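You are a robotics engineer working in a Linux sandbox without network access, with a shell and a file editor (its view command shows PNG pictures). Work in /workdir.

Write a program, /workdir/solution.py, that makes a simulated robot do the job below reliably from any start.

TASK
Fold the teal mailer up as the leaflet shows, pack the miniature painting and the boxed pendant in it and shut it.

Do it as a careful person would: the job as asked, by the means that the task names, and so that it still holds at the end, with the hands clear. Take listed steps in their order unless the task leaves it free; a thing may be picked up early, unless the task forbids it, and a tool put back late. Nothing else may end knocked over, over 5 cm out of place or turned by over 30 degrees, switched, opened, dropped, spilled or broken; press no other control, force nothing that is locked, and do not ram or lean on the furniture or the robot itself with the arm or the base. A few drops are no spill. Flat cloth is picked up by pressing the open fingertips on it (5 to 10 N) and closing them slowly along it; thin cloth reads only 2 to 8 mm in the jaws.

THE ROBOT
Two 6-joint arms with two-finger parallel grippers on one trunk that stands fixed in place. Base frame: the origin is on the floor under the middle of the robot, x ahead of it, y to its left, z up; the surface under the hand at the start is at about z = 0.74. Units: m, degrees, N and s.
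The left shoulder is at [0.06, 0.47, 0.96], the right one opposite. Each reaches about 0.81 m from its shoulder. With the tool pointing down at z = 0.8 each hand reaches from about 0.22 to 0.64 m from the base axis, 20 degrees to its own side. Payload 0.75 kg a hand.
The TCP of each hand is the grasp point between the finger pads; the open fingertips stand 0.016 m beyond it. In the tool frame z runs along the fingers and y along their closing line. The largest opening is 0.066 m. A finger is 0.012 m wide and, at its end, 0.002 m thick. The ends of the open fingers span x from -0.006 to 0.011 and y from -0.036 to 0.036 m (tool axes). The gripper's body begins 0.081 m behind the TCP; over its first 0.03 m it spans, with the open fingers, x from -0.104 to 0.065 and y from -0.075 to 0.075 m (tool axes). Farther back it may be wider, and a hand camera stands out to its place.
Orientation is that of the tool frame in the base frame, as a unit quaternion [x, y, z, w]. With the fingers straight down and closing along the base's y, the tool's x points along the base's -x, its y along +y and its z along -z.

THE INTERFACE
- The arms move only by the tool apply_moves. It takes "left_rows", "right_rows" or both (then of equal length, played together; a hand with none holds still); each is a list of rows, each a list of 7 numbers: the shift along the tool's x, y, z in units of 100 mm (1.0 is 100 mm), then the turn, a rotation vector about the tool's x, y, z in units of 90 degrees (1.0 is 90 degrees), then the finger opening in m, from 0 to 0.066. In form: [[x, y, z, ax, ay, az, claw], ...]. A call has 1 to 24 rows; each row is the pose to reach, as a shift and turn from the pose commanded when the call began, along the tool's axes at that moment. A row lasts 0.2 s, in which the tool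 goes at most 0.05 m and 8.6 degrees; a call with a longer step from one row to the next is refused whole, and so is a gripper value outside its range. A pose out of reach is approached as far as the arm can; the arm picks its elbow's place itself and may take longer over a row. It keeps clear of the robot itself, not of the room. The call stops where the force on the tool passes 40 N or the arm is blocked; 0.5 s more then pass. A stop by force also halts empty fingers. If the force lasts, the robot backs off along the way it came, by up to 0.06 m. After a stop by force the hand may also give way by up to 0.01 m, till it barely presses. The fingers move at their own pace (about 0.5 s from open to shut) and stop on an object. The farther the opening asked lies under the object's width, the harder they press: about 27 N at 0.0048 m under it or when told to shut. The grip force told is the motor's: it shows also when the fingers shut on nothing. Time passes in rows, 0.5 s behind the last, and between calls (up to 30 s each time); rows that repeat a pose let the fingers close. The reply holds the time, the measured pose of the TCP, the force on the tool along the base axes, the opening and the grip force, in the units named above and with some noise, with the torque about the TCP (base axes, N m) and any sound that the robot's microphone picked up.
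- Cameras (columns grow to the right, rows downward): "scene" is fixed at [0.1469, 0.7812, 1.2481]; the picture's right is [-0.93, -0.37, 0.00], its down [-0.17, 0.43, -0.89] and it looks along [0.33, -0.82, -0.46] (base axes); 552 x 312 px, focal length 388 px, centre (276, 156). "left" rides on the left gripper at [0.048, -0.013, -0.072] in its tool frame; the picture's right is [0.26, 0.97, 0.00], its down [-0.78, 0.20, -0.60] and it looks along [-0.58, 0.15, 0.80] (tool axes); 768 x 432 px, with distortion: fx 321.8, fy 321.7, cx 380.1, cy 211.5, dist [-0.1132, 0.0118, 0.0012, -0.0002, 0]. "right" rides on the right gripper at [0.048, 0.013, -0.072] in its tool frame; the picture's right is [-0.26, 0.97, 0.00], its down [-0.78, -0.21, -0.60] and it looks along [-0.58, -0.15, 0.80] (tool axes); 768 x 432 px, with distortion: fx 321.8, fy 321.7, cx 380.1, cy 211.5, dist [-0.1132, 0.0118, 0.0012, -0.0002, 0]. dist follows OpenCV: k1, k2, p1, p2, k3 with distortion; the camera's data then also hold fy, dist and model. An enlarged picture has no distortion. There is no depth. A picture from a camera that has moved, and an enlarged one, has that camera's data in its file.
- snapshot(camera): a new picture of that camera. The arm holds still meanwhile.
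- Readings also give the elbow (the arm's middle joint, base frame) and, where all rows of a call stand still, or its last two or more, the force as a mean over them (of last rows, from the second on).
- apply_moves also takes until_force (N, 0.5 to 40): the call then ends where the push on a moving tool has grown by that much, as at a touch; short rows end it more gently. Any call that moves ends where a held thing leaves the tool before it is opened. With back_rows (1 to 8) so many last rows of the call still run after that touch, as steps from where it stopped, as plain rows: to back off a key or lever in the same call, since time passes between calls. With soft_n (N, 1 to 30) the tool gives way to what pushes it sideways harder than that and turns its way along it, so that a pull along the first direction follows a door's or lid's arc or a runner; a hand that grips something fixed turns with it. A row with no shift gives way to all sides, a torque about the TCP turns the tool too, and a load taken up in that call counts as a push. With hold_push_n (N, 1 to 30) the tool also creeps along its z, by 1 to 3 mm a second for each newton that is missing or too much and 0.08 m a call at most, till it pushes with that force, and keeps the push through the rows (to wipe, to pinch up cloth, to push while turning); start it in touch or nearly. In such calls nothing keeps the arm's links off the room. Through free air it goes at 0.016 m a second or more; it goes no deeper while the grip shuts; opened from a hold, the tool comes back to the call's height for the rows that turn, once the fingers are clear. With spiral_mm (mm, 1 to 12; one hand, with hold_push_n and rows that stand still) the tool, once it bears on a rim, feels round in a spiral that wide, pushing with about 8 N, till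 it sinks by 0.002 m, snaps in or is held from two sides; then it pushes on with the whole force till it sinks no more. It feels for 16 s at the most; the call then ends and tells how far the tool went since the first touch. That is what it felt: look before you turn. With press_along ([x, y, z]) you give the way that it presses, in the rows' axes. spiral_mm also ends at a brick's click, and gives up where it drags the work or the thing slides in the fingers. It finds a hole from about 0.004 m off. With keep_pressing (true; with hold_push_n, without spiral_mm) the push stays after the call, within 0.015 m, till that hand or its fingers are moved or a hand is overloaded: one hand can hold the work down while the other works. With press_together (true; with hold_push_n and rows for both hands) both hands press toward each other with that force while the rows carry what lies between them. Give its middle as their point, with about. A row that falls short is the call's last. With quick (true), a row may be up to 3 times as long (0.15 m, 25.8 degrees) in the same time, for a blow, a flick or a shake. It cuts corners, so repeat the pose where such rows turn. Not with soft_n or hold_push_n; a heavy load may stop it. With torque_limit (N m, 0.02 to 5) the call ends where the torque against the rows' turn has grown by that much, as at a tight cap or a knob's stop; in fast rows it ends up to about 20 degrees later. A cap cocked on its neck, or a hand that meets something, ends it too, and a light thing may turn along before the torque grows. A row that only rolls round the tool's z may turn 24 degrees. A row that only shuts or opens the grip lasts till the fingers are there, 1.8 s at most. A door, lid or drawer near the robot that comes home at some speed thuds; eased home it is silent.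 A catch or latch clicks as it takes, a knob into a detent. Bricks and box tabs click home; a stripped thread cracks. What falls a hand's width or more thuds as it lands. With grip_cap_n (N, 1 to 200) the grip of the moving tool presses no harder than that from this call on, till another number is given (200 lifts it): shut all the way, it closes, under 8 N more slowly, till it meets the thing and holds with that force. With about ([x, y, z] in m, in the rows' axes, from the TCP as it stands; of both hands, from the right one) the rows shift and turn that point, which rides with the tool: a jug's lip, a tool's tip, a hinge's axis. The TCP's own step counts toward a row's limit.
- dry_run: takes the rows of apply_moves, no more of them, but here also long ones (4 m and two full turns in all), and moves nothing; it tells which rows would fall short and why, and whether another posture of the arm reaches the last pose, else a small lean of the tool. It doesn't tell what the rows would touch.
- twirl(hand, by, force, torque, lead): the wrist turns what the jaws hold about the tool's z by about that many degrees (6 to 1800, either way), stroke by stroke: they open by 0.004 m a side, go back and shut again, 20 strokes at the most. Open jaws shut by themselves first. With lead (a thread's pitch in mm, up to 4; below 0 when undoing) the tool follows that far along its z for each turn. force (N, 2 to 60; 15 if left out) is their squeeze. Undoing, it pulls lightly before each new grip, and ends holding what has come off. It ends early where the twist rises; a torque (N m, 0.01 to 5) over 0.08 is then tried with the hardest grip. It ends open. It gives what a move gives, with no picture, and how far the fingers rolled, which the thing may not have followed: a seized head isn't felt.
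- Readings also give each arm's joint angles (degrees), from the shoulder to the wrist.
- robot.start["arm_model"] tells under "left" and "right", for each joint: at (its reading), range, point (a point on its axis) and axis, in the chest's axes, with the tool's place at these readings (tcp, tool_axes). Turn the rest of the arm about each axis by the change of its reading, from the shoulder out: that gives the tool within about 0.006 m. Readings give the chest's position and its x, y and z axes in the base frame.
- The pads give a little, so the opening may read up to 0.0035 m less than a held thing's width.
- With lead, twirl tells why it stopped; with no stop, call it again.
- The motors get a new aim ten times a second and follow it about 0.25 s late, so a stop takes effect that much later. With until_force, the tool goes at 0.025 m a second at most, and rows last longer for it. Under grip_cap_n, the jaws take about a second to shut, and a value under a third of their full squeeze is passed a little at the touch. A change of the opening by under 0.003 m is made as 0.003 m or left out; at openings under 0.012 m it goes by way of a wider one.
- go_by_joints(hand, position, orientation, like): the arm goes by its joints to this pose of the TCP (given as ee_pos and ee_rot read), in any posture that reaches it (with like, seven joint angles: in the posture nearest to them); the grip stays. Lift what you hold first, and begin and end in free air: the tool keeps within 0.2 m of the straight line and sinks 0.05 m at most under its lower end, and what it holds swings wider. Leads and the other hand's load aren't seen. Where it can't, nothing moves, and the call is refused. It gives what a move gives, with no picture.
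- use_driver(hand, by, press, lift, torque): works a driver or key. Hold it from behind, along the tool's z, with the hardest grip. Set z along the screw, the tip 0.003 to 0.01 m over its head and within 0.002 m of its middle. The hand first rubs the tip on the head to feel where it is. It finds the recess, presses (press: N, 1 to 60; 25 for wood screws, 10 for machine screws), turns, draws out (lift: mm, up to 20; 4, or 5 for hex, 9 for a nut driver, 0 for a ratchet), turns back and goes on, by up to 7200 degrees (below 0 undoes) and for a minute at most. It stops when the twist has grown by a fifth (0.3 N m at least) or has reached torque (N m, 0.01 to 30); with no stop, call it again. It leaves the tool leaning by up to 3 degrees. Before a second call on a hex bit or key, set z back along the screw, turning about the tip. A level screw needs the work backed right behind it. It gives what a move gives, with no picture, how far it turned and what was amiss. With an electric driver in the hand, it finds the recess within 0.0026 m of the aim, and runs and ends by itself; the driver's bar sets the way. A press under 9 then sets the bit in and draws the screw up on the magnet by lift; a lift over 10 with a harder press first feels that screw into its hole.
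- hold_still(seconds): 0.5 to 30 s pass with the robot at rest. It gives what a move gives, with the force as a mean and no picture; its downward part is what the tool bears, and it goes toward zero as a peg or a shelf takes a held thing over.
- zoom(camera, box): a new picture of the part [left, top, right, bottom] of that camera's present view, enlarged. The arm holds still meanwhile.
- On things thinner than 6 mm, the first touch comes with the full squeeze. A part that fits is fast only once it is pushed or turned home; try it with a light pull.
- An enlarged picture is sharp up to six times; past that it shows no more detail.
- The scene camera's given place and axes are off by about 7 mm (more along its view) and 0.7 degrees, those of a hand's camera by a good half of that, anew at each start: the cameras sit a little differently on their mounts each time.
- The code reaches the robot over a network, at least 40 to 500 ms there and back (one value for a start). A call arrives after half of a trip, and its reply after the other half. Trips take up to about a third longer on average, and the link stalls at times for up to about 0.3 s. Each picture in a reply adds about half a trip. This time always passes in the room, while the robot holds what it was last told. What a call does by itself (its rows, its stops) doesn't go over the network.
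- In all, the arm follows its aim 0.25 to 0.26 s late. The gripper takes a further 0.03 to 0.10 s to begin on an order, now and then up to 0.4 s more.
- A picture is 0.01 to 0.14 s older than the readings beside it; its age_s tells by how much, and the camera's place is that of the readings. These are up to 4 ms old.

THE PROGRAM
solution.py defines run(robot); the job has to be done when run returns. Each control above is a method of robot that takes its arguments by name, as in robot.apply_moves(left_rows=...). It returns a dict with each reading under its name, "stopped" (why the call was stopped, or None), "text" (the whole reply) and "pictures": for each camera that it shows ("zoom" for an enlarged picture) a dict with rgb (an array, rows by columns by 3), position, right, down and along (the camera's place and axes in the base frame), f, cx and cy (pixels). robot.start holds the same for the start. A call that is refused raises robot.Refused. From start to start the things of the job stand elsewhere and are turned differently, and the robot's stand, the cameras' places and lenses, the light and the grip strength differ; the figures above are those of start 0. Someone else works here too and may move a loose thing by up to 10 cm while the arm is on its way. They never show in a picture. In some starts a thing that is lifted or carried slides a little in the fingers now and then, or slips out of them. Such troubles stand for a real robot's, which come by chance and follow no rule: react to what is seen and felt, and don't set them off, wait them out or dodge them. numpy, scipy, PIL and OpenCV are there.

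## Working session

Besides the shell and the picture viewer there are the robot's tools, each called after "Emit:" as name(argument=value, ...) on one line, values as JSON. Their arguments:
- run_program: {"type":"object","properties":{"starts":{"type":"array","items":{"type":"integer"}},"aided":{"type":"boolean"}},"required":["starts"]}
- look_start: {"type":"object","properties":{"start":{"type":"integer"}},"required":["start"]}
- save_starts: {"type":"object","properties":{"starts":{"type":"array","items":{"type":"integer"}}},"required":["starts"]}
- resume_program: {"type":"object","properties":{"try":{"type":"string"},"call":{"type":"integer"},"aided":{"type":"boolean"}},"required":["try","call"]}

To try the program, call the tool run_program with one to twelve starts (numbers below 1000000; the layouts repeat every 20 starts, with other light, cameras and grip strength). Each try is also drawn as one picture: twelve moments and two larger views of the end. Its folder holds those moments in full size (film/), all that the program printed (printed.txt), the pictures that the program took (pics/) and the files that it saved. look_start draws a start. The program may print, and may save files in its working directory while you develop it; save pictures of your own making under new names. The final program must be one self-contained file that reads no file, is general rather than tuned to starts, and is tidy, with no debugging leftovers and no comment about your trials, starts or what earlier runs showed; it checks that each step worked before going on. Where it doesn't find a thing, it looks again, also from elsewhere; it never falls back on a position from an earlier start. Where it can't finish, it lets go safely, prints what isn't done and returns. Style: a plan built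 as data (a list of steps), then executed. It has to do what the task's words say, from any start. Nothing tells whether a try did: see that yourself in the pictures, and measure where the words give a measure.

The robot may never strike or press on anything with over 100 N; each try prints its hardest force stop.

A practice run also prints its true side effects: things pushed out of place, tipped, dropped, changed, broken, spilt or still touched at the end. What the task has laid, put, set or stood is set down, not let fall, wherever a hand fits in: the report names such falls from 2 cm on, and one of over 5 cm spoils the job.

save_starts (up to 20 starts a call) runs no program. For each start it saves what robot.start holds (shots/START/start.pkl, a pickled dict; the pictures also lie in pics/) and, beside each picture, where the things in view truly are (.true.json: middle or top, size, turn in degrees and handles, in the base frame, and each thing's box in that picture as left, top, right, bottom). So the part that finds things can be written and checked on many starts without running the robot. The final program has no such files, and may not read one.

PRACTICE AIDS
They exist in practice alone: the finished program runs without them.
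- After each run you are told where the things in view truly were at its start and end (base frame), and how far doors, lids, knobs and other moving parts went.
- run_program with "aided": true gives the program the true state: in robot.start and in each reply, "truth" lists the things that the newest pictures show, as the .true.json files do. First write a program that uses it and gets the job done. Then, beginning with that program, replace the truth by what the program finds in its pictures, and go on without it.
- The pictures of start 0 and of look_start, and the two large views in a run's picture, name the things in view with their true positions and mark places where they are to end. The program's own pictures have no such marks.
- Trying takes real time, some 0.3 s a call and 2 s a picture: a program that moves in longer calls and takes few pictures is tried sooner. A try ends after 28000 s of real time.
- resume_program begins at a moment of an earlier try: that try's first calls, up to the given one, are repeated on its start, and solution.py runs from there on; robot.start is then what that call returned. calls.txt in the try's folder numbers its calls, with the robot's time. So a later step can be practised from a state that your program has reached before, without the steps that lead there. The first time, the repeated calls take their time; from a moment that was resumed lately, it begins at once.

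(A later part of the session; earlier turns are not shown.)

Emit:
run_program(starts=[1020,1021,1022,1023,1024,1025,1026,1027,1028,1029,1030,1031])

```text
start 1020: the program ran to its end; ended at 1244 s after 707 calls; force stops 0; side effects: none; picture: runs/083_start1020/film.png
truly, at the start (base frame, m): teal mailer middle [0.357, -0.114, 0.741], turned -26.0 degrees; miniature painting middle [0.338, 0.28, 0.748], turned -59.0 degrees; teal mailer inside top [0.359, -0.11, 0.743], turned -26.0 degrees; boxed pendant middle [0.349, -0.319, 0.749], turned -107.0 degrees; teal mailer left lid wing middle [0.34, 0.074, 0.741], turned to 0.0 degrees (shut 90.0, open 0.0); teal mailer left back ear middle [0.296, 0.005, 0.741], turned to 0.0 degrees (shut 90.0, open 0.0); teal mailer lid middle [0.428, 0.03, 0.741], turned to -0.0 degrees (shut 90.0, open 0.0); teal mailer tuck flap middle [0.462, 0.098, 0.741], turned to -0.0 degrees (shut 90.0, open 0.0); teal mailer back wall middle [0.393, -0.041, 0.741], turned to -0.0 degrees (shut 90.0, open 0.0); teal mailer left outer wall middle [0.251, -0.061, 0.741], turned to -0.0 degrees (shut 90.0, open 0.0); teal mailer left wall top middle [0.222, -0.047, 0.741], turned to -0.0 degrees (shut 90.0, open 0.0); teal mailer right front ear middle [0.418, -0.233, 0.741], turned to -0.0 degrees (shut 90.0, open 0.0); teal mailer left inner wall middle [0.193, -0.033, 0.741], turned to -0.0 degrees (shut 90.0, open 0.0); teal mailer right lid wing middle [0.517, -0.014, 0.741], turned to 0.0 degrees (shut 90.0, open 0.0); teal mailer front wall middle [0.321, -0.186, 0.741], turned to 0.0 degrees (shut 90.0, open 0.0); teal mailer right back ear middle [0.489, -0.091, 0.741], turned to 0.0 degrees (shut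 90.0, open 0.0)
truly, at the end (base frame, m): teal mailer left wall top middle [0.353, 0.088, 0.801], turned to 89.9 degrees (shut 90.0, open 0.0); teal mailer right wall top middle [0.351, -0.082, 0.8], turned to 90.8 degrees (shut 90.0, open 0.0); teal mailer left outer wall middle [0.353, 0.091, 0.771], turned to 89.5 degrees (shut 90.0, open 0.0); teal mailer left inner wall middle [0.353, 0.084, 0.772], turned to 89.4 degrees (shut 90.0, open 0.0); teal mailer right outer wall middle [0.351, -0.086, 0.771], turned to 89.5 degrees (shut 90.0, open 0.0); teal mailer left lid wing middle [0.355, 0.078, 0.777], turned to 94.1 degrees (shut 90.0, open 0.0); teal mailer right inner wall middle [0.351, -0.079, 0.772], turned to 88.5 degrees (shut 90.0, open 0.0); teal mailer right lid wing middle [0.353, -0.073, 0.777], turned to 94.4 degrees (shut 90.0, open 0.0); teal mailer lid middle [0.353, 0.003, 0.798], turned to 91.5 degrees (shut 90.0, open 0.0); teal mailer front wall middle [0.301, 0.003, 0.771], turned to 89.3 degrees (shut 90.0, open 0.0); teal mailer tuck flap middle [0.304, 0.003, 0.77], turned to 88.1 degrees (shut 90.0, open 0.0); teal mailer back wall middle [0.403, 0.002, 0.771], turned to 91.2 degrees (shut 90.0, open 0.0)
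truly, parts that move: teal mailer left lid wing turns from 90 (shut) to 0 (open) degrees: 0 at the start, -0.5 to 172 on the way, 94.1 at the end; teal mailer left back ear turns from 90 (shut) to 0 (open) degrees: 0 at the start, -4.5 to 160.3 on the way, 89.5 at the end; teal mailer lid turns from 90 (shut) to 0 (open) degrees: -0 at the start, -15.1 to 91.5 on the way, 91.5 at the end; teal mailer tuck flap turns from 90 (shut) to 0 (open) degrees: -0 at the start, -0 to 125 on the way, 88.1 at the end; teal mailer back wall turns from 90 (shut) to 0 (open) degrees: -0 at the start, -0.1 to 91.3 on the way, 91.2 at the end; teal mailer left outer wall turns from 90 (shut) to 0 (open) degrees: -0 at the start, -0.1 to 92.5 on the way, 89.5 at the end; teal mailer left wall top turns from 90 (shut) to 0 (open) degrees: -0 at the start, -0 to 90.9 on the way, 89.9 at the end; teal mailer right front ear turns from 90 (shut) to 0 (open) degrees: -0 at the start, -14.3 to 159.5 on the way, 89.4 at the end
The mailer is folded, packed and shut.

start 1021: the program ran to its end; ended at 1230 s after 630 calls; force stops 0; side effects: none; picture: runs/083_start1021/film.png
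truly, at the start (base frame, m): teal mailer middle [0.361, 0.066, 0.741], turned -61.0 degrees; miniature painting middle [0.398, 0.318, 0.748], turned -85.0 degrees; teal mailer inside top [0.364, 0.068, 0.743], turned -61.0 degrees; boxed pendant middle [0.401, -0.309, 0.749], turned -57.0 degrees; teal mailer right front ear middle [0.343, -0.066, 0.741], turned to -0.0 degrees (shut 90.0, open 0.0); teal mailer right wall top middle [0.433, -0.066, 0.741], turned to -0.0 degrees (shut 90.0, open 0.0); teal mailer right outer wall middle [0.418, -0.037, 0.741], turned to -0.0 degrees (shut 90.0, open 0.0); teal mailer right inner wall middle [0.449, -0.094, 0.741], turned to -0.0 degrees (shut 90.0, open 0.0); teal mailer front wall middle [0.29, 0.027, 0.741], turned to 0.0 degrees (shut 90.0, open 0.0); teal mailer left back ear middle [0.379, 0.199, 0.741], turned to 0.0 degrees (shut 90.0, open 0.0); teal mailer left outer wall middle [0.304, 0.17, 0.741], turned to -0.0 degrees (shut 90.0, open 0.0); teal mailer left wall top middle [0.288, 0.198, 0.741], turned to -0.0 degrees (shut 90.0, open 0.0); teal mailer left inner wall middle [0.273, 0.226, 0.741], turned to -0.0 degrees (shut 90.0, open 0.0); teal mailer left lid wing middle [0.454, 0.23, 0.741], turned to 0.0 degrees (shut 90.0, open 0.0); teal mailer right back ear middle [0.482, 0.01, 0.741], turned to 0.0 degrees (shut 90.0, open 0.0); teal mailer back wall middle [0.432, 0.105, 0.741], turned to -0.0 degrees (shut 90.0, open 0.0)
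truly, at the end (base frame, m): teal mailer middle [0.348, -0.003, 0.741], turned -90.0 degrees; teal mailer right wall top middle [0.347, -0.088, 0.801], turned to 90.4 degrees (shut 90.0, open 0.0); teal mailer left wall top middle [0.349, 0.082, 0.801], turned to 89.9 degrees (shut 90.0, open 0.0); teal mailer right outer wall middle [0.347, -0.092, 0.771], turned to 89.5 degrees (shut 90.0, open 0.0); teal mailer right inner wall middle [0.347, -0.085, 0.772], turned to 88.9 degrees (shut 90.0, open 0.0); teal mailer right lid wing middle [0.349, -0.078, 0.777], turned to 95.1 degrees (shut 90.0, open 0.0); teal mailer left outer wall middle [0.349, 0.085, 0.771], turned to 89.5 degrees (shut 90.0, open 0.0); teal mailer left inner wall middle [0.349, 0.078, 0.772], turned to 89.4 degrees (shut 90.0, open 0.0); teal mailer left lid wing middle [0.35, 0.072, 0.777], turned to 95.0 degrees (shut 90.0, open 0.0); teal mailer lid middle [0.348, -0.003, 0.798], turned to 91.5 degrees (shut 90.0, open 0.0); teal mailer front wall middle [0.296, -0.003, 0.771], turned to 89.3 degrees (shut 90.0, open 0.0); teal mailer tuck flap middle [0.299, -0.003, 0.77], turned to 88.1 degrees (shut 90.0, open 0.0); teal mailer back wall middle [0.399, -0.004, 0.771], turned to 91.2 degrees (shut 90.0, open 0.0)
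truly, parts that move: teal mailer right front ear turns from 90 (shut) to 0 (open) degrees: -0 at the start, -19.6 to 157.4 on the way, 89.4 at the end; teal mailer right wall top turns from 90 (shut) to 0 (open) degrees: -0 at the start, -0 to 98.4 on the way, 90.4 at the end; teal mailer right outer wall turns from 90 (shut) to 0 (open) degrees: -0 at the start, -0.1 to 90.5 on the way, 89.5 at the end; teal mailer right inner wall turns from 90 (shut) to 0 (open) degrees: -0 at the start, -0.1 to 108.7 on the way, 88.9 at the end; teal mailer front wall turns from 90 (shut) to 0 (open) degrees: 0 at the start, 0 to 143.4 on the way, 89.3 at the end; teal mailer left back ear turns from 90 (shut) to 0 (open) degrees: 0 at the start, -1.2 to 154.3 on the way, 89.5 at the end; teal mailer left outer wall turns from 90 (shut) to 0 (open) degrees: -0 at the start, -0.1 to 91.4 on the way, 89.5 at the end; teal mailer left wall top turns from 90 (shut) to 0 (open) degrees: -0 at the start, -0 to 94.7 on the way, 89.9 at the end
The mailer is folded, packed and shut.

start 1022: the program ran to its end; ended at 1544 s after 757 calls; force stops 0; side effects: none; picture: runs/083_start1022/film.png
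truly, at the start (base frame, m): teal mailer middle [0.333, 0.112, 0.741], turned -152.0 degrees; miniature painting middle [0.349, 0.415, 0.748], turned -75.0 degrees; teal mailer inside top [0.335, 0.108, 0.743], turned -152.0 degrees; boxed pendant middle [0.291, -0.186, 0.749], turned -80.0 degrees; teal mailer right lid wing middle [0.322, -0.077, 0.741], turned to 0.0 degrees (shut 90.0, open 0.0); teal mailer lid middle [0.409, -0.03, 0.741], turned to -0.0 degrees (shut 90.0, open 0.0); teal mailer back wall middle [0.372, 0.04, 0.741], turned to -0.0 degrees (shut 90.0, open 0.0); teal mailer right back ear middle [0.276, -0.009, 0.741], turned to 0.0 degrees (shut 90.0, open 0.0); teal mailer tuck flap middle [0.444, -0.097, 0.741], turned to -0.0 degrees (shut 90.0, open 0.0); teal mailer right outer wall middle [0.229, 0.056, 0.741], turned to -0.0 degrees (shut 90.0, open 0.0); teal mailer left lid wing middle [0.496, 0.016, 0.741], turned to 0.0 degrees (shut 90.0, open 0.0); teal mailer right wall top middle [0.2, 0.041, 0.741], turned to -0.0 degrees (shut 90.0, open 0.0); teal mailer left back ear middle [0.466, 0.092, 0.741], turned to 0.0 degrees (shut 90.0, open 0.0); teal mailer left front ear middle [0.391, 0.232, 0.741], turned to -0.0 degrees (shut 90.0, open 0.0); teal mailer right inner wall middle [0.172, 0.026, 0.741], turned to -0.0 degrees (shut 90.0, open 0.0); teal mailer left inner wall middle [0.495, 0.197, 0.741], turned to -0.0 degrees (shut 90.0, open 0.0)
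truly, at the end (base frame, m): teal mailer middle [0.354, 0.0, 0.741], turned -90.0 degrees; teal mailer right wall top middle [0.355, -0.085, 0.801], turned to 90.2 degrees (shut 90.0, open 0.0); teal mailer left wall top middle [0.354, 0.085, 0.801], turned to 90.1 degrees (shut 90.0, open 0.0); teal mailer right outer wall middle [0.355, -0.089, 0.771], turned to 89.5 degrees (shut 90.0, open 0.0); teal mailer left outer wall middle [0.354, 0.088, 0.771], turned to 89.5 degrees (shut 90.0, open 0.0); teal mailer right inner wall middle [0.355, -0.082, 0.772], turned to 89.1 degrees (shut 90.0, open 0.0); teal mailer right lid wing middle [0.356, -0.075, 0.777], turned to 95.1 degrees (shut 90.0, open 0.0); teal mailer left inner wall middle [0.354, 0.081, 0.772], turned to 89.2 degrees (shut 90.0, open 0.0); teal mailer left lid wing middle [0.356, 0.075, 0.777], turned to 95.0 degrees (shut 90.0, open 0.0); teal mailer lid middle [0.355, 0.0, 0.798], turned to 91.5 degrees (shut 90.0, open 0.0); teal mailer front wall middle [0.303, 0.0, 0.771], turned to 89.3 degrees (shut 90.0, open 0.0); teal mailer tuck flap middle [0.306, 0.0, 0.77], turned to 88.1 degrees (shut 90.0, open 0.0); teal mailer back wall middle [0.405, 0.0, 0.771], turned to 91.2 degrees (shut 90.0, open 0.0); mailer leaflet middle [0.707, 0.058, 0.873], turned -107.0 degrees
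truly, parts that move: teal mailer right lid wing turns from 90 (shut) to 0 (open) degrees: 0 at the start, 0 to 172 on the way, 95.1 at the end; teal mailer lid turns from 90 (shut) to 0 (open) degrees: -0 at the start, -1.8 to 91.5 on the way, 91.5 at the end; teal mailer back wall turns from 90 (shut) to 0 (open) degrees: -0 at the start, -0.1 to 91.3 on the way, 91.2 at the end; teal mailer right back ear turns from 90 (shut) to 0 (open) degrees: 0 at the start, -8.9 to 153.9 on the way, 89.5 at the end; teal mailer tuck flap turns from 90 (shut) to 0 (open) degrees: -0 at the start, -0.7 to 117 on the way, 88.1 at the end; teal mailer right outer wall turns from 90 (shut) to 0 (open) degrees: -0 at the start, -0.1 to 90.5 on the way, 89.5 at the end; teal mailer left lid wing turns from 90 (shut) to 0 (open) degrees: 0 at the start, -0.2 to 172 on the way, 95 at the end; teal mailer right wall top turns from 90 (shut) to 0 (open) degrees: -0 at the start, -0 to 98.9 on the way, 90.2 at the end
The mailer is folded, packed and shut.

start 1023: the program ran to its end; ended at 1145 s after 660 calls; force stops 0; side effects: none; picture: runs/083_start1023/film.png
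truly, at the start (base frame, m): teal mailer middle [0.352, 0.011, 0.741], turned -60.0 degrees; miniature painting middle [0.356, 0.311, 0.748], turned -101.0 degrees; teal mailer inside top [0.356, 0.013, 0.743], turned -60.0 degrees; boxed pendant middle [0.378, -0.273, 0.749], turned -114.0 degrees; teal mailer right front ear middle [0.336, -0.121, 0.741], turned to -0.0 degrees (shut 90.0, open 0.0); teal mailer left wall top middle [0.278, 0.143, 0.741], turned to -0.0 degrees (shut 90.0, open 0.0); teal mailer right outer wall middle [0.411, -0.091, 0.741], turned to -0.0 degrees (shut 90.0, open 0.0); teal mailer left inner wall middle [0.262, 0.17, 0.741], turned to -0.0 degrees (shut 90.0, open 0.0); teal mailer left outer wall middle [0.294, 0.114, 0.741], turned to -0.0 degrees (shut 90.0, open 0.0); teal mailer right wall top middle [0.427, -0.12, 0.741], turned to -0.0 degrees (shut 90.0, open 0.0); teal mailer left back ear middle [0.369, 0.144, 0.741], turned to 0.0 degrees (shut 90.0, open 0.0); teal mailer front wall middle [0.282, -0.028, 0.741], turned to 0.0 degrees (shut 90.0, open 0.0); teal mailer right inner wall middle [0.443, -0.147, 0.741], turned to -0.0 degrees (shut 90.0, open 0.0); teal mailer left front ear middle [0.23, 0.066, 0.741], turned to -0.0 degrees (shut 90.0, open 0.0); teal mailer left lid wing middle [0.443, 0.176, 0.741], turned to 0.0 degrees (shut 90.0, open 0.0); teal mailer right back ear middle [0.475, -0.043, 0.741], turned to 0.0 degrees (shut 90.0, open 0.0)
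truly, at the end (base frame, m): teal mailer left wall top middle [0.349, 0.088, 0.801], turned to 90.2 degrees (shut 90.0, open 0.0); teal mailer right wall top middle [0.35, -0.082, 0.8], turned to 91.2 degrees (shut 90.0, open 0.0); teal mailer left outer wall middle [0.349, 0.091, 0.771], turned to 89.5 degrees (shut 90.0, open 0.0); teal mailer right outer wall middle [0.35, -0.086, 0.771], turned to 89.5 degrees (shut 90.0, open 0.0); teal mailer left inner wall middle [0.349, 0.084, 0.772], turned to 89.1 degrees (shut 90.0, open 0.0); teal mailer left lid wing middle [0.351, 0.078, 0.777], turned to 94.1 degrees (shut 90.0, open 0.0); teal mailer right inner wall middle [0.35, -0.078, 0.772], turned to 88.1 degrees (shut 90.0, open 0.0); teal mailer right lid wing middle [0.351, -0.072, 0.777], turned to 94.3 degrees (shut 90.0, open 0.0); teal mailer lid middle [0.35, 0.003, 0.798], turned to 91.5 degrees (shut 90.0, open 0.0); teal mailer front wall middle [0.298, 0.003, 0.771], turned to 89.2 degrees (shut 90.0, open 0.0); teal mailer tuck flap middle [0.301, 0.003, 0.77], turned to 88.1 degrees (shut 90.0, open 0.0); teal mailer back wall middle [0.4, 0.003, 0.771], turned to 91.2 degrees (shut 90.0, open 0.0)
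truly, parts that move: teal mailer right front ear turns from 90 (shut) to 0 (open) degrees: -0 at the start, -19.3 to 157.3 on the way, 89.4 at the end; teal mailer left wall top turns from 90 (shut) to 0 (open) degrees: -0 at the start, -0 to 92.8 on the way, 90.2 at the end; teal mailer right outer wall turns from 90 (shut) to 0 (open) degrees: -0 at the start, -0.1 to 90.5 on the way, 89.5 at the end; teal mailer left inner wall turns from 90 (shut) to 0 (open) degrees: -0 at the start, -0 to 111.8 on the way, 89.1 at the end; teal mailer left outer wall turns from 90 (shut) to 0 (open) degrees: -0 at the start, -0.1 to 91.6 on the way, 89.5 at the end; teal mailer right wall top turns from 90 (shut) to 0 (open) degrees: -0 at the start, -0 to 98.5 on the way, 91.2 at the end; teal mailer left back ear turns from 90 (shut) to 0 (open) degrees: 0 at the start, -1.5 to 158.8 on the way, 89.5 at the end; teal mailer front wall turns from 90 (shut) to 0 (open) degrees: 0 at the start, 0 to 143.3 on the way, 89.2 at the end
The mailer is folded, packed and shut.

start 1024: the program ran to its end; ended at 1193 s after 670 calls; force stops 0; side effects: none; picture: runs/083_start1024/film.png
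truly, at the start (base frame, m): teal mailer middle [0.333, 0.064, 0.741], turned -120.0 degrees; miniature painting middle [0.298, 0.366, 0.748], turned -100.0 degrees; teal mailer inside top [0.337, 0.062, 0.743], turned -120.0 degrees; boxed pendant middle [0.301, -0.199, 0.749], turned -90.0 degrees; teal mailer right wall top middle [0.257, -0.066, 0.741], turned to -0.0 degrees (shut 90.0, open 0.0); teal mailer right outer wall middle [0.273, -0.037, 0.741], turned to -0.0 degrees (shut 90.0, open 0.0); teal mailer right inner wall middle [0.241, -0.093, 0.741], turned to -0.0 degrees (shut 90.0, open 0.0); teal mailer left inner wall middle [0.425, 0.222, 0.741], turned to -0.0 degrees (shut 90.0, open 0.0); teal mailer right back ear middle [0.347, -0.069, 0.741], turned to 0.0 degrees (shut 90.0, open 0.0); teal mailer right front ear middle [0.21, 0.012, 0.741], turned to -0.0 degrees (shut 90.0, open 0.0); teal mailer left wall top middle [0.409, 0.195, 0.741], turned to -0.0 degrees (shut 90.0, open 0.0); teal mailer back wall middle [0.403, 0.023, 0.741], turned to -0.0 degrees (shut 90.0, open 0.0); teal mailer right lid wing middle [0.422, -0.102, 0.741], turned to 0.0 degrees (shut 90.0, open 0.0); teal mailer front wall middle [0.263, 0.105, 0.741], turned to 0.0 degrees (shut 90.0, open 0.0); teal mailer left outer wall middle [0.393, 0.166, 0.741], turned to -0.0 degrees (shut 90.0, open 0.0); teal mailer left front ear middle [0.319, 0.197, 0.741], turned to -0.0 degrees (shut 90.0, open 0.0)
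truly, at the end (base frame, m): teal mailer left wall top middle [0.344, 0.088, 0.801], turned to 89.5 degrees (shut 90.0, open 0.0); teal mailer right wall top middle [0.343, -0.083, 0.801], turned to 90.3 degrees (shut 90.0, open 0.0); teal mailer left outer wall middle [0.344, 0.091, 0.771], turned to 89.5 degrees (shut 90.0, open 0.0); teal mailer left inner wall middle [0.344, 0.084, 0.772], turned to 89.8 degrees (shut 90.0, open 0.0); teal mailer left lid wing middle [0.345, 0.078, 0.777], turned to 94.4 degrees (shut 90.0, open 0.0); teal mailer right outer wall middle [0.343, -0.086, 0.771], turned to 89.5 degrees (shut 90.0, open 0.0); teal mailer right inner wall middle [0.343, -0.079, 0.772], turned to 89.0 degrees (shut 90.0, open 0.0); teal mailer right lid wing middle [0.345, -0.073, 0.777], turned to 94.5 degrees (shut 90.0, open 0.0); teal mailer lid middle [0.344, 0.003, 0.798], turned to 91.5 degrees (shut 90.0, open 0.0); teal mailer front wall middle [0.292, 0.003, 0.771], turned to 89.3 degrees (shut 90.0, open 0.0); teal mailer tuck flap middle [0.295, 0.003, 0.77], turned to 88.1 degrees (shut 90.0, open 0.0); teal mailer back wall middle [0.395, 0.002, 0.771], turned to 91.2 degrees (shut 90.0, open 0.0); mailer leaflet middle [0.722, 0.105, 0.873], turned -79.0 degrees
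truly, parts that move: teal mailer right wall top turns from 90 (shut) to 0 (open) degrees: -0 at the start, -0 to 98.2 on the way, 90.3 at the end; teal mailer right outer wall turns from 90 (shut) to 0 (open) degrees: -0 at the start, -0.1 to 90.5 on the way, 89.5 at the end; teal mailer right inner wall turns from 90 (shut) to 0 (open) degrees: -0 at the start, -0.1 to 109.1 on the way, 89 at the end; teal mailer left inner wall turns from 90 (shut) to 0 (open) degrees: -0 at the start, -0.1 to 111.8 on the way, 89.8 at the end; teal mailer right back ear turns from 90 (shut) to 0 (open) degrees: 0 at the start, -9.9 to 161.2 on the way, 89.5 at the end; teal mailer right front ear turns from 90 (shut) to 0 (open) degrees: -0 at the start, -22.4 to 159.6 on the way, 89.4 at the end; teal mailer left wall top turns from 90 (shut) to 0 (open) degrees: -0 at the start, -0 to 93.3 on the way, 89.5 at the end; teal mailer back wall turns from 90 (shut) to 0 (open) degrees: -0 at the start, -0 to 91.9 on the way, 91.2 at the end
The mailer is folded, packed and shut.

start 1025: the program ran to its end; ended at 1407 s after 695 calls; force stops 0; side effects: none; picture: runs/083_start1025/film.png
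truly, at the start (base frame, m): teal mailer middle [0.317, -0.062, 0.741], turned -113.0 degrees; miniature painting middle [0.298, 0.199, 0.748], turned -126.0 degrees; teal mailer inside top [0.321, -0.064, 0.743], turned -113.0 degrees; boxed pendant middle [0.282, -0.429, 0.749], turned -66.0 degrees; teal mailer left outer wall middle [0.364, 0.046, 0.741], turned to -0.0 degrees (shut 90.0, open 0.0); teal mailer left wall top middle [0.377, 0.076, 0.741], turned to -0.0 degrees (shut 90.0, open 0.0); teal mailer left front ear middle [0.286, 0.068, 0.741], turned to -0.0 degrees (shut 90.0, open 0.0); teal mailer left back ear middle [0.433, 0.005, 0.741], turned to 0.0 degrees (shut 90.0, open 0.0); teal mailer left inner wall middle [0.389, 0.106, 0.741], turned to -0.0 degrees (shut 90.0, open 0.0); teal mailer front wall middle [0.243, -0.03, 0.741], turned to 0.0 degrees (shut 90.0, open 0.0); teal mailer back wall middle [0.391, -0.094, 0.741], turned to -0.0 degrees (shut 90.0, open 0.0); teal mailer left lid wing middle [0.503, -0.035, 0.741], turned to 0.0 degrees (shut 90.0, open 0.0); teal mailer lid middle [0.464, -0.126, 0.741], turned to -0.0 degrees (shut 90.0, open 0.0); teal mailer right lid wing middle [0.426, -0.216, 0.741], turned to 0.0 degrees (shut 90.0, open 0.0); teal mailer right outer wall middle [0.27, -0.171, 0.741], turned to -0.0 degrees (shut 90.0, open 0.0); teal mailer right front ear middle [0.201, -0.129, 0.741], turned to -0.0 degrees (shut 90.0, open 0.0)
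truly, at the end (base frame, m): teal mailer middle [0.354, -0.002, 0.741], turned -89.0 degrees; teal mailer right wall top middle [0.355, -0.087, 0.8], turned to 90.7 degrees (shut 90.0, open 0.0); teal mailer left wall top middle [0.352, 0.083, 0.801], turned to 89.9 degrees (shut 90.0, open 0.0); teal mailer right outer wall middle [0.356, -0.091, 0.771], turned to 89.5 degrees (shut 90.0, open 0.0); teal mailer left outer wall middle [0.352, 0.086, 0.771], turned to 89.5 degrees (shut 90.0, open 0.0); teal mailer right inner wall middle [0.355, -0.084, 0.772], turned to 88.6 degrees (shut 90.0, open 0.0); teal mailer right lid wing middle [0.356, -0.077, 0.777], turned to 95.1 degrees (shut 90.0, open 0.0); teal mailer left inner wall middle [0.352, 0.079, 0.772], turned to 89.4 degrees (shut 90.0, open 0.0); teal mailer left lid wing middle [0.353, 0.073, 0.777], turned to 95.5 degrees (shut 90.0, open 0.0); teal mailer lid middle [0.354, -0.002, 0.798], turned to 91.5 degrees (shut 90.0, open 0.0); teal mailer front wall middle [0.302, -0.003, 0.771], turned to 89.3 degrees (shut 90.0, open 0.0); teal mailer tuck flap middle [0.305, -0.003, 0.77], turned to 88.1 degrees (shut 90.0, open 0.0); teal mailer back wall middle [0.405, -0.001, 0.771], turned to 91.2 degrees (shut 90.0, open 0.0); mailer leaflet middle [0.733, -0.085, 0.873], turned -79.0 degrees
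truly, parts that move: teal mailer left outer wall turns from 90 (shut) to 0 (open) degrees: -0 at the start, -0.1 to 91.2 on the way, 89.5 at the end; teal mailer left wall top turns from 90 (shut) to 0 (open) degrees: -0 at the start, -0 to 92.6 on the way, 89.9 at the end; teal mailer left front ear turns from 90 (shut) to 0 (open) degrees: -0 at the start, -21.9 to 161 on the way, 89.4 at the end; teal mailer left back ear turns from 90 (shut) to 0 (open) degrees: 0 at the start, -8.2 to 159.8 on the way, 89.5 at the end; teal mailer left inner wall turns from 90 (shut) to 0 (open) degrees: -0 at the start, -0 to 109.4 on the way, 89.4 at the end; teal mailer front wall turns from 90 (shut) to 0 (open) degrees: 0 at the start, 0 to 144.3 on the way, 89.3 at the end; teal mailer back wall turns from 90 (shut) to 0 (open) degrees: -0 at the start, -0 to 91.3 on the way, 91.2 at the end; teal mailer left lid wing turns from 90 (shut) to 0 (open) degrees: 0 at the start, 0 to 172 on the way, 95.5 at the end
move the miniature painting out of the way: the miniature painting has been moved
The mailer is folded, packed and shut.

start 1026: the program ran to its end; ended at 1449 s after 680 calls; force stops 0; side effects: none; picture: runs/083_start1026/film.png
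truly, at the start (base frame, m): teal mailer middle [0.35, -0.008, 0.741], turned -108.0 degrees; miniature painting middle [0.365, 0.304, 0.748], turned -84.0 degrees; teal mailer inside top [0.354, -0.009, 0.743], turned -108.0 degrees; boxed pendant middle [0.338, -0.267, 0.749], turned -91.0 degrees; teal mailer right outer wall middle [0.314, -0.12, 0.741], turned to -0.0 degrees (shut 90.0, open 0.0); teal mailer right wall top middle [0.303, -0.152, 0.741], turned to -0.0 degrees (shut 90.0, open 0.0); teal mailer right back ear middle [0.392, -0.135, 0.741], turned to 0.0 degrees (shut 90.0, open 0.0); teal mailer right inner wall middle [0.293, -0.182, 0.741], turned to -0.0 degrees (shut 90.0, open 0.0); teal mailer right front ear middle [0.241, -0.085, 0.741], turned to -0.0 degrees (shut 90.0, open 0.0); teal mailer left front ear middle [0.308, 0.119, 0.741], turned to -0.0 degrees (shut 90.0, open 0.0); teal mailer back wall middle [0.428, -0.034, 0.741], turned to -0.0 degrees (shut 90.0, open 0.0); teal mailer left outer wall middle [0.387, 0.104, 0.741], turned to -0.0 degrees (shut 90.0, open 0.0); teal mailer left wall top middle [0.398, 0.135, 0.741], turned to -0.0 degrees (shut 90.0, open 0.0); teal mailer right lid wing middle [0.472, -0.152, 0.741], turned to 0.0 degrees (shut 90.0, open 0.0); teal mailer front wall middle [0.274, 0.017, 0.741], turned to 0.0 degrees (shut 90.0, open 0.0); teal mailer left inner wall middle [0.408, 0.165, 0.741], turned to -0.0 degrees (shut 90.0, open 0.0)
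truly, at the end (base frame, m): teal mailer middle [0.357, 0.003, 0.741], turned -91.0 degrees; teal mailer left wall top middle [0.358, 0.088, 0.801], turned to 90.1 degrees (shut 90.0, open 0.0); teal mailer right wall top middle [0.355, -0.083, 0.801], turned to 89.9 degrees (shut 90.0, open 0.0); teal mailer left outer wall middle [0.358, 0.091, 0.771], turned to 89.5 degrees (shut 90.0, open 0.0); teal mailer right outer wall middle [0.355, -0.086, 0.771], turned to 89.5 degrees (shut 90.0, open 0.0); teal mailer left inner wall middle [0.358, 0.084, 0.772], turned to 89.2 degrees (shut 90.0, open 0.0); teal mailer left lid wing middle [0.359, 0.078, 0.777], turned to 95.2 degrees (shut 90.0, open 0.0); teal mailer right inner wall middle [0.355, -0.079, 0.772], turned to 89.4 degrees (shut 90.0, open 0.0); teal mailer right lid wing middle [0.357, -0.072, 0.777], turned to 95.3 degrees (shut 90.0, open 0.0); teal mailer lid middle [0.357, 0.003, 0.798], turned to 91.5 degrees (shut 90.0, open 0.0); teal mailer front wall middle [0.305, 0.004, 0.771], turned to 89.3 degrees (shut 90.0, open 0.0); teal mailer tuck flap middle [0.308, 0.004, 0.77], turned to 88.1 degrees (shut 90.0, open 0.0); teal mailer back wall middle [0.408, 0.002, 0.771], turned to 91.2 degrees (shut 90.0, open 0.0)
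truly, parts that move: teal mailer right outer wall turns from 90 (shut) to 0 (open) degrees: -0 at the start, -0.1 to 90.5 on the way, 89.5 at the end; teal mailer right wall top turns from 90 (shut) to 0 (open) degrees: -0 at the start, -0 to 98.3 on the way, 89.9 at the end; teal mailer right back ear turns from 90 (shut) to 0 (open) degrees: 0 at the start, -9.5 to 158.1 on the way, 89.5 at the end; teal mailer right inner wall turns from 90 (shut) to 0 (open) degrees: -0 at the start, -0.1 to 109.4 on the way, 89.4 at the end; teal mailer right front ear turns from 90 (shut) to 0 (open) degrees: -0 at the start, -15.3 to 157.9 on the way, 89.4 at the end; teal mailer left front ear turns from 90 (shut) to 0 (open) degrees: -0 at the start, -15.3 to 158 on the way, 89.4 at the end; teal mailer back wall turns from 90 (shut) to 0 (open) degrees: -0 at the start, -0 to 91.3 on the way, 91.2 at the end; teal mailer left outer wall turns from 90 (shut) to 0 (open) degrees: -0 at the start, -0.1 to 91.8 on the way, 89.5 at the end
The mailer is folded, packed and shut.

start 1027: the program ran to its end; ended at 1145 s after 658 calls; force stops 0; side effects: none; picture: runs/083_start1027/film.png
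truly, at the start (base frame, m): teal mailer middle [0.408, 0.014, 0.741], turned -128.0 degrees; miniature painting middle [0.395, 0.228, 0.748], turned -114.0 degrees; teal mailer inside top [0.412, 0.012, 0.743], turned -128.0 degrees; boxed pendant middle [0.431, -0.381, 0.749], turned -100.0 degrees; teal mailer right inner wall middle [0.296, -0.13, 0.741], turned to -0.0 degrees (shut 90.0, open 0.0); teal mailer right wall top middle [0.316, -0.105, 0.741], turned to -0.0 degrees (shut 90.0, open 0.0); teal mailer right outer wall middle [0.336, -0.079, 0.741], turned to -0.0 degrees (shut 90.0, open 0.0); teal mailer right back ear middle [0.405, -0.119, 0.741], turned to 0.0 degrees (shut 90.0, open 0.0); teal mailer right front ear middle [0.28, -0.022, 0.741], turned to -0.0 degrees (shut 90.0, open 0.0); teal mailer right lid wing middle [0.475, -0.162, 0.741], turned to 0.0 degrees (shut 90.0, open 0.0); teal mailer front wall middle [0.345, 0.064, 0.741], turned to 0.0 degrees (shut 90.0, open 0.0); teal mailer back wall middle [0.472, -0.036, 0.741], turned to -0.0 degrees (shut 90.0, open 0.0); teal mailer left front ear middle [0.412, 0.148, 0.741], turned to -0.0 degrees (shut 90.0, open 0.0); teal mailer lid middle [0.535, -0.084, 0.741], turned to -0.0 degrees (shut 90.0, open 0.0); teal mailer left outer wall middle [0.481, 0.107, 0.741], turned to -0.0 degrees (shut 90.0, open 0.0); teal mailer tuck flap middle [0.595, -0.131, 0.741], turned to -0.0 degrees (shut 90.0, open 0.0)
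truly, at the end (base frame, m): teal mailer right wall top middle [0.355, -0.088, 0.801], turned to 90.3 degrees (shut 90.0, open 0.0); teal mailer left wall top middle [0.356, 0.083, 0.8], turned to 90.6 degrees (shut 90.0, open 0.0); teal mailer right outer wall middle [0.355, -0.091, 0.771], turned to 89.5 degrees (shut 90.0, open 0.0); teal mailer left outer wall middle [0.356, 0.086, 0.771], turned to 89.5 degrees (shut 90.0, open 0.0); teal mailer right inner wall middle [0.355, -0.084, 0.772], turned to 89.0 degrees (shut 90.0, open 0.0); teal mailer right lid wing middle [0.356, -0.078, 0.777], turned to 94.4 degrees (shut 90.0, open 0.0); teal mailer left inner wall middle [0.356, 0.079, 0.772], turned to 88.7 degrees (shut 90.0, open 0.0); teal mailer left lid wing middle [0.357, 0.073, 0.777], turned to 94.7 degrees (shut 90.0, open 0.0); teal mailer lid middle [0.356, -0.003, 0.798], turned to 91.5 degrees (shut 90.0, open 0.0); teal mailer front wall middle [0.304, -0.002, 0.771], turned to 89.3 degrees (shut 90.0, open 0.0); teal mailer tuck flap middle [0.307, -0.002, 0.77], turned to 88.1 degrees (shut 90.0, open 0.0); teal mailer back wall middle [0.406, -0.003, 0.771], turned to 91.2 degrees (shut 90.0, open 0.0)
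truly, parts that move: teal mailer right inner wall turns from 90 (shut) to 0 (open) degrees: -0 at the start, -0.1 to 108.9 on the way, 89 at the end; teal mailer right wall top turns from 90 (shut) to 0 (open) degrees: -0 at the start, -0 to 98.3 on the way, 90.3 at the end; teal mailer right outer wall turns from 90 (shut) to 0 (open) degrees: -0 at the start, -0.1 to 90.5 on the way, 89.5 at the end; teal mailer right back ear turns from 90 (shut) to 0 (open) degrees: 0 at the start, -9.3 to 156.5 on the way, 89.5 at the end; teal mailer right front ear turns from 90 (shut) to 0 (open) degrees: -0 at the start, -20.7 to 156.7 on the way, 89.4 at the end; teal mailer right lid wing turns from 90 (shut) to 0 (open) degrees: 0 at the start, 0 to 172 on the way, 94.4 at the end; teal mailer front wall turns from 90 (shut) to 0 (open) degrees: 0 at the start, 0 to 143.8 on the way, 89.3 at the end; teal mailer back wall turns from 90 (shut) to 0 (open) degrees: -0 at the start, -0 to 92.2 on the way, 91.2 at the end
pack the boxed pendant: the boxed pendant has been moved
The mailer is folded, packed and shut.

start 1028: the program ran to its end; ended at 1345 s after 715 calls; force stops 0; side effects: none; picture: runs/083_start1028/film.png
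truly, at the start (base frame, m): teal mailer middle [0.364, 0.039, 0.741], turned -42.0 degrees; miniature painting middle [0.34, 0.313, 0.748], turned -116.0 degrees; teal mailer inside top [0.367, 0.042, 0.743], turned -42.0 degrees; boxed pendant middle [0.35, -0.302, 0.749], turned -60.0 degrees; teal mailer left back ear middle [0.337, 0.17, 0.741], turned to 0.0 degrees (shut 90.0, open 0.0); teal mailer left lid wing middle [0.398, 0.225, 0.741], turned to 0.0 degrees (shut 90.0, open 0.0); teal mailer back wall middle [0.418, 0.1, 0.741], turned to -0.0 degrees (shut 90.0, open 0.0); teal mailer lid middle [0.471, 0.159, 0.741], turned to -0.0 degrees (shut 90.0, open 0.0); teal mailer left outer wall middle [0.276, 0.118, 0.741], turned to -0.0 degrees (shut 90.0, open 0.0); teal mailer left wall top middle [0.251, 0.14, 0.741], turned to -0.0 degrees (shut 90.0, open 0.0); teal mailer tuck flap middle [0.521, 0.215, 0.741], turned to -0.0 degrees (shut 90.0, open 0.0); teal mailer left inner wall middle [0.228, 0.161, 0.741], turned to -0.0 degrees (shut 90.0, open 0.0); teal mailer right lid wing middle [0.544, 0.093, 0.741], turned to 0.0 degrees (shut 90.0, open 0.0); teal mailer right back ear middle [0.497, 0.027, 0.741], turned to 0.0 degrees (shut 90.0, open 0.0); teal mailer left front ear middle [0.231, 0.052, 0.741], turned to -0.0 degrees (shut 90.0, open 0.0); teal mailer front wall middle [0.31, -0.021, 0.741], turned to 0.0 degrees (shut 90.0, open 0.0)
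truly, at the end (base frame, m): teal mailer middle [0.351, -0.005, 0.741], turned -92.0 degrees; teal mailer right wall top middle [0.348, -0.09, 0.8], turned to 91.5 degrees (shut 90.0, open 0.0); teal mailer left wall top middle [0.354, 0.081, 0.801], turned to 90.0 degrees (shut 90.0, open 0.0); teal mailer right outer wall middle [0.348, -0.093, 0.771], turned to 89.5 degrees (shut 90.0, open 0.0); teal mailer right inner wall middle [0.348, -0.086, 0.772], turned to 87.8 degrees (shut 90.0, open 0.0); teal mailer left outer wall middle [0.354, 0.084, 0.771], turned to 89.5 degrees (shut 90.0, open 0.0); teal mailer right lid wing middle [0.35, -0.08, 0.777], turned to 94.6 degrees (shut 90.0, open 0.0); teal mailer left inner wall middle [0.354, 0.077, 0.772], turned to 89.3 degrees (shut 90.0, open 0.0); teal mailer left lid wing middle [0.355, 0.071, 0.777], turned to 94.4 degrees (shut 90.0, open 0.0); teal mailer lid middle [0.351, -0.005, 0.798], turned to 91.5 degrees (shut 90.0, open 0.0); teal mailer front wall middle [0.299, -0.003, 0.771], turned to 89.3 degrees (shut 90.0, open 0.0); teal mailer tuck flap middle [0.302, -0.003, 0.77], turned to 88.1 degrees (shut 90.0, open 0.0); teal mailer back wall middle [0.402, -0.006, 0.771], turned to 91.2 degrees (shut 90.0, open 0.0)
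truly, parts that move: teal mailer left back ear turns from 90 (shut) to 0 (open) degrees: 0 at the start, -1.2 to 154.4 on the way, 89.5 at the end; teal mailer left lid wing turns from 90 (shut) to 0 (open) degrees: 0 at the start, 0 to 172 on the way, 94.4 at the end; teal mailer back wall turns from 90 (shut) to 0 (open) degrees: -0 at the start, -0 to 91.3 on the way, 91.2 at the end; teal mailer lid turns from 90 (shut) to 0 (open) degrees: -0 at the start, -1.9 to 91.5 on the way, 91.5 at the end; teal mailer left outer wall turns from 90 (shut) to 0 (open) degrees: -0 at the start, -0.1 to 92.1 on the way, 89.5 at the end; teal mailer left wall top turns from 90 (shut) to 0 (open) degrees: -0 at the start, -0 to 91.6 on the way, 90 at the end; teal mailer tuck flap turns from 90 (shut) to 0 (open) degrees: -0 at the start, -0.6 to 123.5 on the way, 88.1 at the end; teal mailer left inner wall turns from 90 (shut) to 0 (open) degrees: -0 at the start, -0 to 110 on the way, 89.3 at the end
The mailer is folded, packed and shut.

start 1029: the program ran to its end; ended at 1422 s after 797 calls; force stops 0; side effects: none; picture: runs/083_start1029/film.png
truly, at the start (base frame, m): teal mailer middle [0.411, -0.153, 0.741], turned -110.0 degrees; miniature painting middle [0.462, 0.229, 0.748], turned -60.0 degrees; teal mailer inside top [0.415, -0.154, 0.743], turned -110.0 degrees; boxed pendant middle [0.402, -0.389, 0.749], turned -125.0 degrees; teal mailer right back ear middle [0.449, -0.281, 0.741], turned to 0.0 degrees (shut 90.0, open 0.0); teal mailer right lid wing middle [0.529, -0.3, 0.741], turned to 0.0 degrees (shut 90.0, open 0.0); teal mailer right inner wall middle [0.349, -0.325, 0.741], turned to -0.0 degrees (shut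 90.0, open 0.0); teal mailer right wall top middle [0.36, -0.294, 0.741], turned to -0.0 degrees (shut 90.0, open 0.0); teal mailer right outer wall middle [0.371, -0.264, 0.741], turned to -0.0 degrees (shut 90.0, open 0.0); teal mailer lid middle [0.562, -0.207, 0.741], turned to -0.0 degrees (shut 90.0, open 0.0); teal mailer back wall middle [0.487, -0.18, 0.741], turned to -0.0 degrees (shut 90.0, open 0.0); teal mailer left front ear middle [0.373, -0.025, 0.741], turned to -0.0 degrees (shut 90.0, open 0.0); teal mailer tuck flap middle [0.633, -0.233, 0.741], turned to -0.0 degrees (shut 90.0, open 0.0); teal mailer right front ear middle [0.3, -0.227, 0.741], turned to -0.0 degrees (shut 90.0, open 0.0); teal mailer front wall middle [0.335, -0.125, 0.741], turned to 0.0 degrees (shut 90.0, open 0.0); teal mailer left outer wall middle [0.451, -0.042, 0.741], turned to -0.0 degrees (shut 90.0, open 0.0)
truly, at the end (base frame, m): teal mailer middle [0.358, 0.005, 0.741], turned -89.0 degrees; teal mailer right wall top middle [0.359, -0.08, 0.8], turned to 91.6 degrees (shut 90.0, open 0.0); teal mailer left wall top middle [0.357, 0.09, 0.801], turned to 89.2 degrees (shut 90.0, open 0.0); teal mailer right outer wall middle [0.359, -0.084, 0.771], turned to 89.5 degrees (shut 90.0, open 0.0); teal mailer left outer wall middle [0.357, 0.093, 0.771], turned to 89.5 degrees (shut 90.0, open 0.0); teal mailer right inner wall middle [0.359, -0.076, 0.772], turned to 87.7 degrees (shut 90.0, open 0.0); teal mailer right lid wing middle [0.36, -0.071, 0.777], turned to 94.0 degrees (shut 90.0, open 0.0); teal mailer left inner wall middle [0.357, 0.086, 0.772], turned to 90.1 degrees (shut 90.0, open 0.0); teal mailer left lid wing middle [0.359, 0.08, 0.777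], turned to 94.4 degrees (shut 90.0, open 0.0); teal mailer lid middle [0.359, 0.005, 0.798], turned to 91.5 degrees (shut 90.0, open 0.0); teal mailer front wall middle [0.306, 0.004, 0.771], turned to 89.3 degrees (shut 90.0, open 0.0); teal mailer tuck flap middle [0.309, 0.004, 0.77], turned to 88.1 degrees (shut 90.0, open 0.0); teal mailer back wall middle [0.409, 0.006, 0.771], turned to 91.2 degrees (shut 90.0, open 0.0)
truly, parts that move: teal mailer right back ear turns from 90 (shut) to 0 (open) degrees: 0 at the start, -10.5 to 156.3 on the way, 89.5 at the end; teal mailer right lid wing turns from 90 (shut) to 0 (open) degrees: 0 at the start, 0 to 172 on the way, 94 at the end; teal mailer right inner wall turns from 90 (shut) to 0 (open) degrees: -0 at the start, -0.1 to 109.2 on the way, 87.7 at the end; teal mailer right wall top turns from 90 (shut) to 0 (open) degrees: -0 at the start, -0.1 to 98.5 on the way, 91.6 at the end; teal mailer right outer wall turns from 90 (shut) to 0 (open) degrees: -0 at the start, -0.1 to 90.5 on the way, 89.5 at the end; teal mailer lid turns from 90 (shut) to 0 (open) degrees: -0 at the start, -1.7 to 91.5 on the way, 91.5 at the end; teal mailer back wall turns from 90 (shut) to 0 (open) degrees: -0 at the start, -0 to 91.3 on the way, 91.2 at the end; teal mailer left front ear turns from 90 (shut) to 0 (open) degrees: -0 at the start, -16.7 to 160.6 on the way, 89.4 at the end
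crease the front wall: a pose was out of reach
pack the miniature painting: the miniature painting has been moved
The mailer is folded, packed and shut.

start 1030: the program ran to its end; ended at 1480 s after 748 calls; force stops 0; side effects: none; picture: runs/083_start1030/film.png
truly, at the start (base frame, m): teal mailer middle [0.296, -0.008, 0.741], turned -97.0 degrees; miniature painting middle [0.332, 0.334, 0.748], turned -101.0 degrees; teal mailer inside top [0.3, -0.009, 0.743], turned -97.0 degrees; boxed pendant middle [0.293, -0.285, 0.749], turned -85.0 degrees; teal mailer right back ear middle [0.362, -0.124, 0.741], turned to 0.0 degrees (shut 90.0, open 0.0); teal mailer left inner wall middle [0.317, 0.173, 0.741], turned to -0.0 degrees (shut 90.0, open 0.0); teal mailer right outer wall middle [0.282, -0.125, 0.741], turned to -0.0 degrees (shut 90.0, open 0.0); teal mailer left wall top middle [0.314, 0.142, 0.741], turned to -0.0 degrees (shut 90.0, open 0.0); teal mailer right wall top middle [0.278, -0.158, 0.741], turned to -0.0 degrees (shut 90.0, open 0.0); teal mailer back wall middle [0.376, -0.018, 0.741], turned to -0.0 degrees (shut 90.0, open 0.0); teal mailer left outer wall middle [0.31, 0.109, 0.741], turned to -0.0 degrees (shut 90.0, open 0.0); teal mailer left back ear middle [0.387, 0.089, 0.741], turned to 0.0 degrees (shut 90.0, open 0.0); teal mailer right inner wall middle [0.274, -0.19, 0.741], turned to -0.0 degrees (shut 90.0, open 0.0); teal mailer right lid wing middle [0.443, -0.125, 0.741], turned to 0.0 degrees (shut 90.0, open 0.0); teal mailer right front ear middle [0.204, -0.105, 0.741], turned to -0.0 degrees (shut 90.0, open 0.0); teal mailer lid middle [0.455, -0.027, 0.741], turned to -0.0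 degrees (shut 90.0, open 0.0)
truly, at the end (base frame, m): teal mailer middle [0.346, 0.001, 0.741], turned -88.0 degrees; teal mailer left wall top middle [0.342, 0.087, 0.801], turned to 89.1 degrees (shut 90.0, open 0.0); teal mailer right wall top middle [0.349, -0.084, 0.801], turned to 88.2 degrees (shut 90.0, open 0.0); teal mailer left outer wall middle [0.342, 0.09, 0.771], turned to 89.5 degrees (shut 90.0, open 0.0); teal mailer right outer wall middle [0.349, -0.087, 0.771], turned to 89.5 degrees (shut 90.0, open 0.0); teal mailer left inner wall middle [0.342, 0.083, 0.772], turned to 90.2 degrees (shut 90.0, open 0.0); teal mailer right inner wall middle [0.349, -0.08, 0.772], turned to 91.1 degrees (shut 90.0, open 0.0); teal mailer left lid wing middle [0.344, 0.076, 0.777], turned to 95.0 degrees (shut 90.0, open 0.0); teal mailer right lid wing middle [0.35, -0.074, 0.777], turned to 95.1 degrees (shut 90.0, open 0.0); teal mailer lid middle [0.346, 0.001, 0.798], turned to 91.5 degrees (shut 90.0, open 0.0); teal mailer front wall middle [0.294, -0.001, 0.771], turned to 89.3 degrees (shut 90.0, open 0.0); teal mailer tuck flap middle [0.297, -0.001, 0.77], turned to 88.1 degrees (shut 90.0, open 0.0); teal mailer back wall middle [0.396, 0.003, 0.771], turned to 91.2 degrees (shut 90.0, open 0.0); mailer leaflet middle [0.715, 0.091, 0.873], turned -110.0 degrees
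truly, parts that move: teal mailer right back ear turns from 90 (shut) to 0 (open) degrees: 0 at the start, -8.4 to 149.8 on the way, 89.5 at the end; teal mailer left inner wall turns from 90 (shut) to 0 (open) degrees: -0 at the start, -0 to 110 on the way, 90.2 at the end; teal mailer right outer wall turns from 90 (shut) to 0 (open) degrees: -0 at the start, -0.1 to 90.5 on the way, 89.5 at the end; teal mailer left wall top turns from 90 (shut) to 0 (open) degrees: -0 at the start, -0 to 92.6 on the way, 89.1 at the end; teal mailer right wall top turns from 90 (shut) to 0 (open) degrees: -0 at the start, -0 to 90.1 on the way, 88.2 at the end; teal mailer back wall turns from 90 (shut) to 0 (open) degrees: -0 at the start, -0 to 91.3 on the way, 91.2 at the end; teal mailer left outer wall turns from 90 (shut) to 0 (open) degrees: -0 at the start, -0.1 to 92.1 on the way, 89.5 at the end; teal mailer left back ear turns from 90 (shut) to 0 (open) degrees: 0 at the start, -1.7 to 157.6 on the way, 89.5 at the end
The mailer is folded, packed and shut.

start 1031: the program ran to its end; ended at 1377 s after 711 calls; force stops 0; side effects: none; picture: runs/083_start1031/film.png
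truly, at the start (base frame, m): teal mailer middle [0.343, 0.042, 0.741], turned -62.0 degrees; miniature painting middle [0.379, 0.271, 0.748], turned -76.0 degrees; teal mailer inside top [0.347, 0.044, 0.743], turned -62.0 degrees; boxed pendant middle [0.387, -0.368, 0.749], turned -126.0 degrees; teal mailer left lid wing middle [0.439, 0.204, 0.741], turned to 0.0 degrees (shut 90.0, open 0.0); teal mailer left back ear middle [0.363, 0.174, 0.741], turned to 0.0 degrees (shut 90.0, open 0.0); teal mailer lid middle [0.485, 0.117, 0.741], turned to -0.0 degrees (shut 90.0, open 0.0); teal mailer back wall middle [0.415, 0.08, 0.741], turned to -0.0 degrees (shut 90.0, open 0.0); teal mailer right inner wall middle [0.429, -0.12, 0.741], turned to -0.0 degrees (shut 90.0, open 0.0); teal mailer tuck flap middle [0.552, 0.152, 0.741], turned to -0.0 degrees (shut 90.0, open 0.0); teal mailer right front ear middle [0.323, -0.09, 0.741], turned to -0.0 degrees (shut 90.0, open 0.0); teal mailer right wall top middle [0.414, -0.091, 0.741], turned to -0.0 degrees (shut 90.0, open 0.0); teal mailer left outer wall middle [0.288, 0.146, 0.741], turned to -0.0 degrees (shut 90.0, open 0.0); teal mailer left wall top middle [0.273, 0.175, 0.741], turned to -0.0 degrees (shut 90.0, open 0.0); teal mailer left inner wall middle [0.258, 0.204, 0.741], turned to -0.0 degrees (shut 90.0, open 0.0); teal mailer right outer wall middle [0.398, -0.062, 0.741], turned to -0.0 degrees (shut 90.0, open 0.0)
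truly, at the end (base frame, m): teal mailer middle [0.35, -0.005, 0.741], turned -90.0 degrees; teal mailer right wall top middle [0.35, -0.09, 0.801], turned to 89.5 degrees (shut 90.0, open 0.0); teal mailer left wall top middle [0.351, 0.08, 0.801], turned to 90.1 degrees (shut 90.0, open 0.0); teal mailer right outer wall middle [0.35, -0.093, 0.771], turned to 89.5 degrees (shut 90.0, open 0.0); teal mailer right inner wall middle [0.35, -0.086, 0.772], turned to 89.8 degrees (shut 90.0, open 0.0); teal mailer left outer wall middle [0.351, 0.084, 0.771], turned to 89.5 degrees (shut 90.0, open 0.0); teal mailer right lid wing middle [0.351, -0.08, 0.777], turned to 94.9 degrees (shut 90.0, open 0.0); teal mailer left inner wall middle [0.351, 0.076, 0.772], turned to 89.2 degrees (shut 90.0, open 0.0); teal mailer left lid wing middle [0.352, 0.07, 0.777], turned to 94.8 degrees (shut 90.0, open 0.0); teal mailer lid middle [0.35, -0.005, 0.798], turned to 91.5 degrees (shut 90.0, open 0.0); teal mailer front wall middle [0.298, -0.005, 0.771], turned to 89.3 degrees (shut 90.0, open 0.0); teal mailer tuck flap middle [0.301, -0.005, 0.77], turned to 88.1 degrees (shut 90.0, open 0.0); teal mailer back wall middle [0.401, -0.005, 0.771], turned to 91.2 degrees (shut 90.0, open 0.0)
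truly, parts that move: teal mailer left lid wing turns from 90 (shut) to 0 (open) degrees: 0 at the start, 0 to 172 on the way, 94.8 at the end; teal mailer left back ear turns from 90 (shut) to 0 (open) degrees: 0 at the start, -1.4 to 160.8 on the way, 89.5 at the end; teal mailer lid turns from 90 (shut) to 0 (open) degrees: -0 at the start, -0.9 to 91.5 on the way, 91.5 at the end; teal mailer back wall turns from 90 (shut) to 0 (open) degrees: -0 at the start, -0 to 91.3 on the way, 91.2 at the end; teal mailer right inner wall turns from 90 (shut) to 0 (open) degrees: -0 at the start, -0.1 to 111.8 on the way, 89.8 at the end; teal mailer tuck flap turns from 90 (shut) to 0 (open) degrees: -0 at the start, -0 to 128.1 on the way, 88.1 at the end; teal mailer right front ear turns from 90 (shut) to 0 (open) degrees: -0 at the start, -14.1 to 157.6 on the way, 89.4 at the end; teal mailer right wall top turns from 90 (shut) to 0 (open) degrees: -0 at the start, -0 to 99.1 on the way, 89.5 at the end
move the boxed pendant out of the way: the boxed pendant has been moved
The mailer is folded, packed and shut.
```

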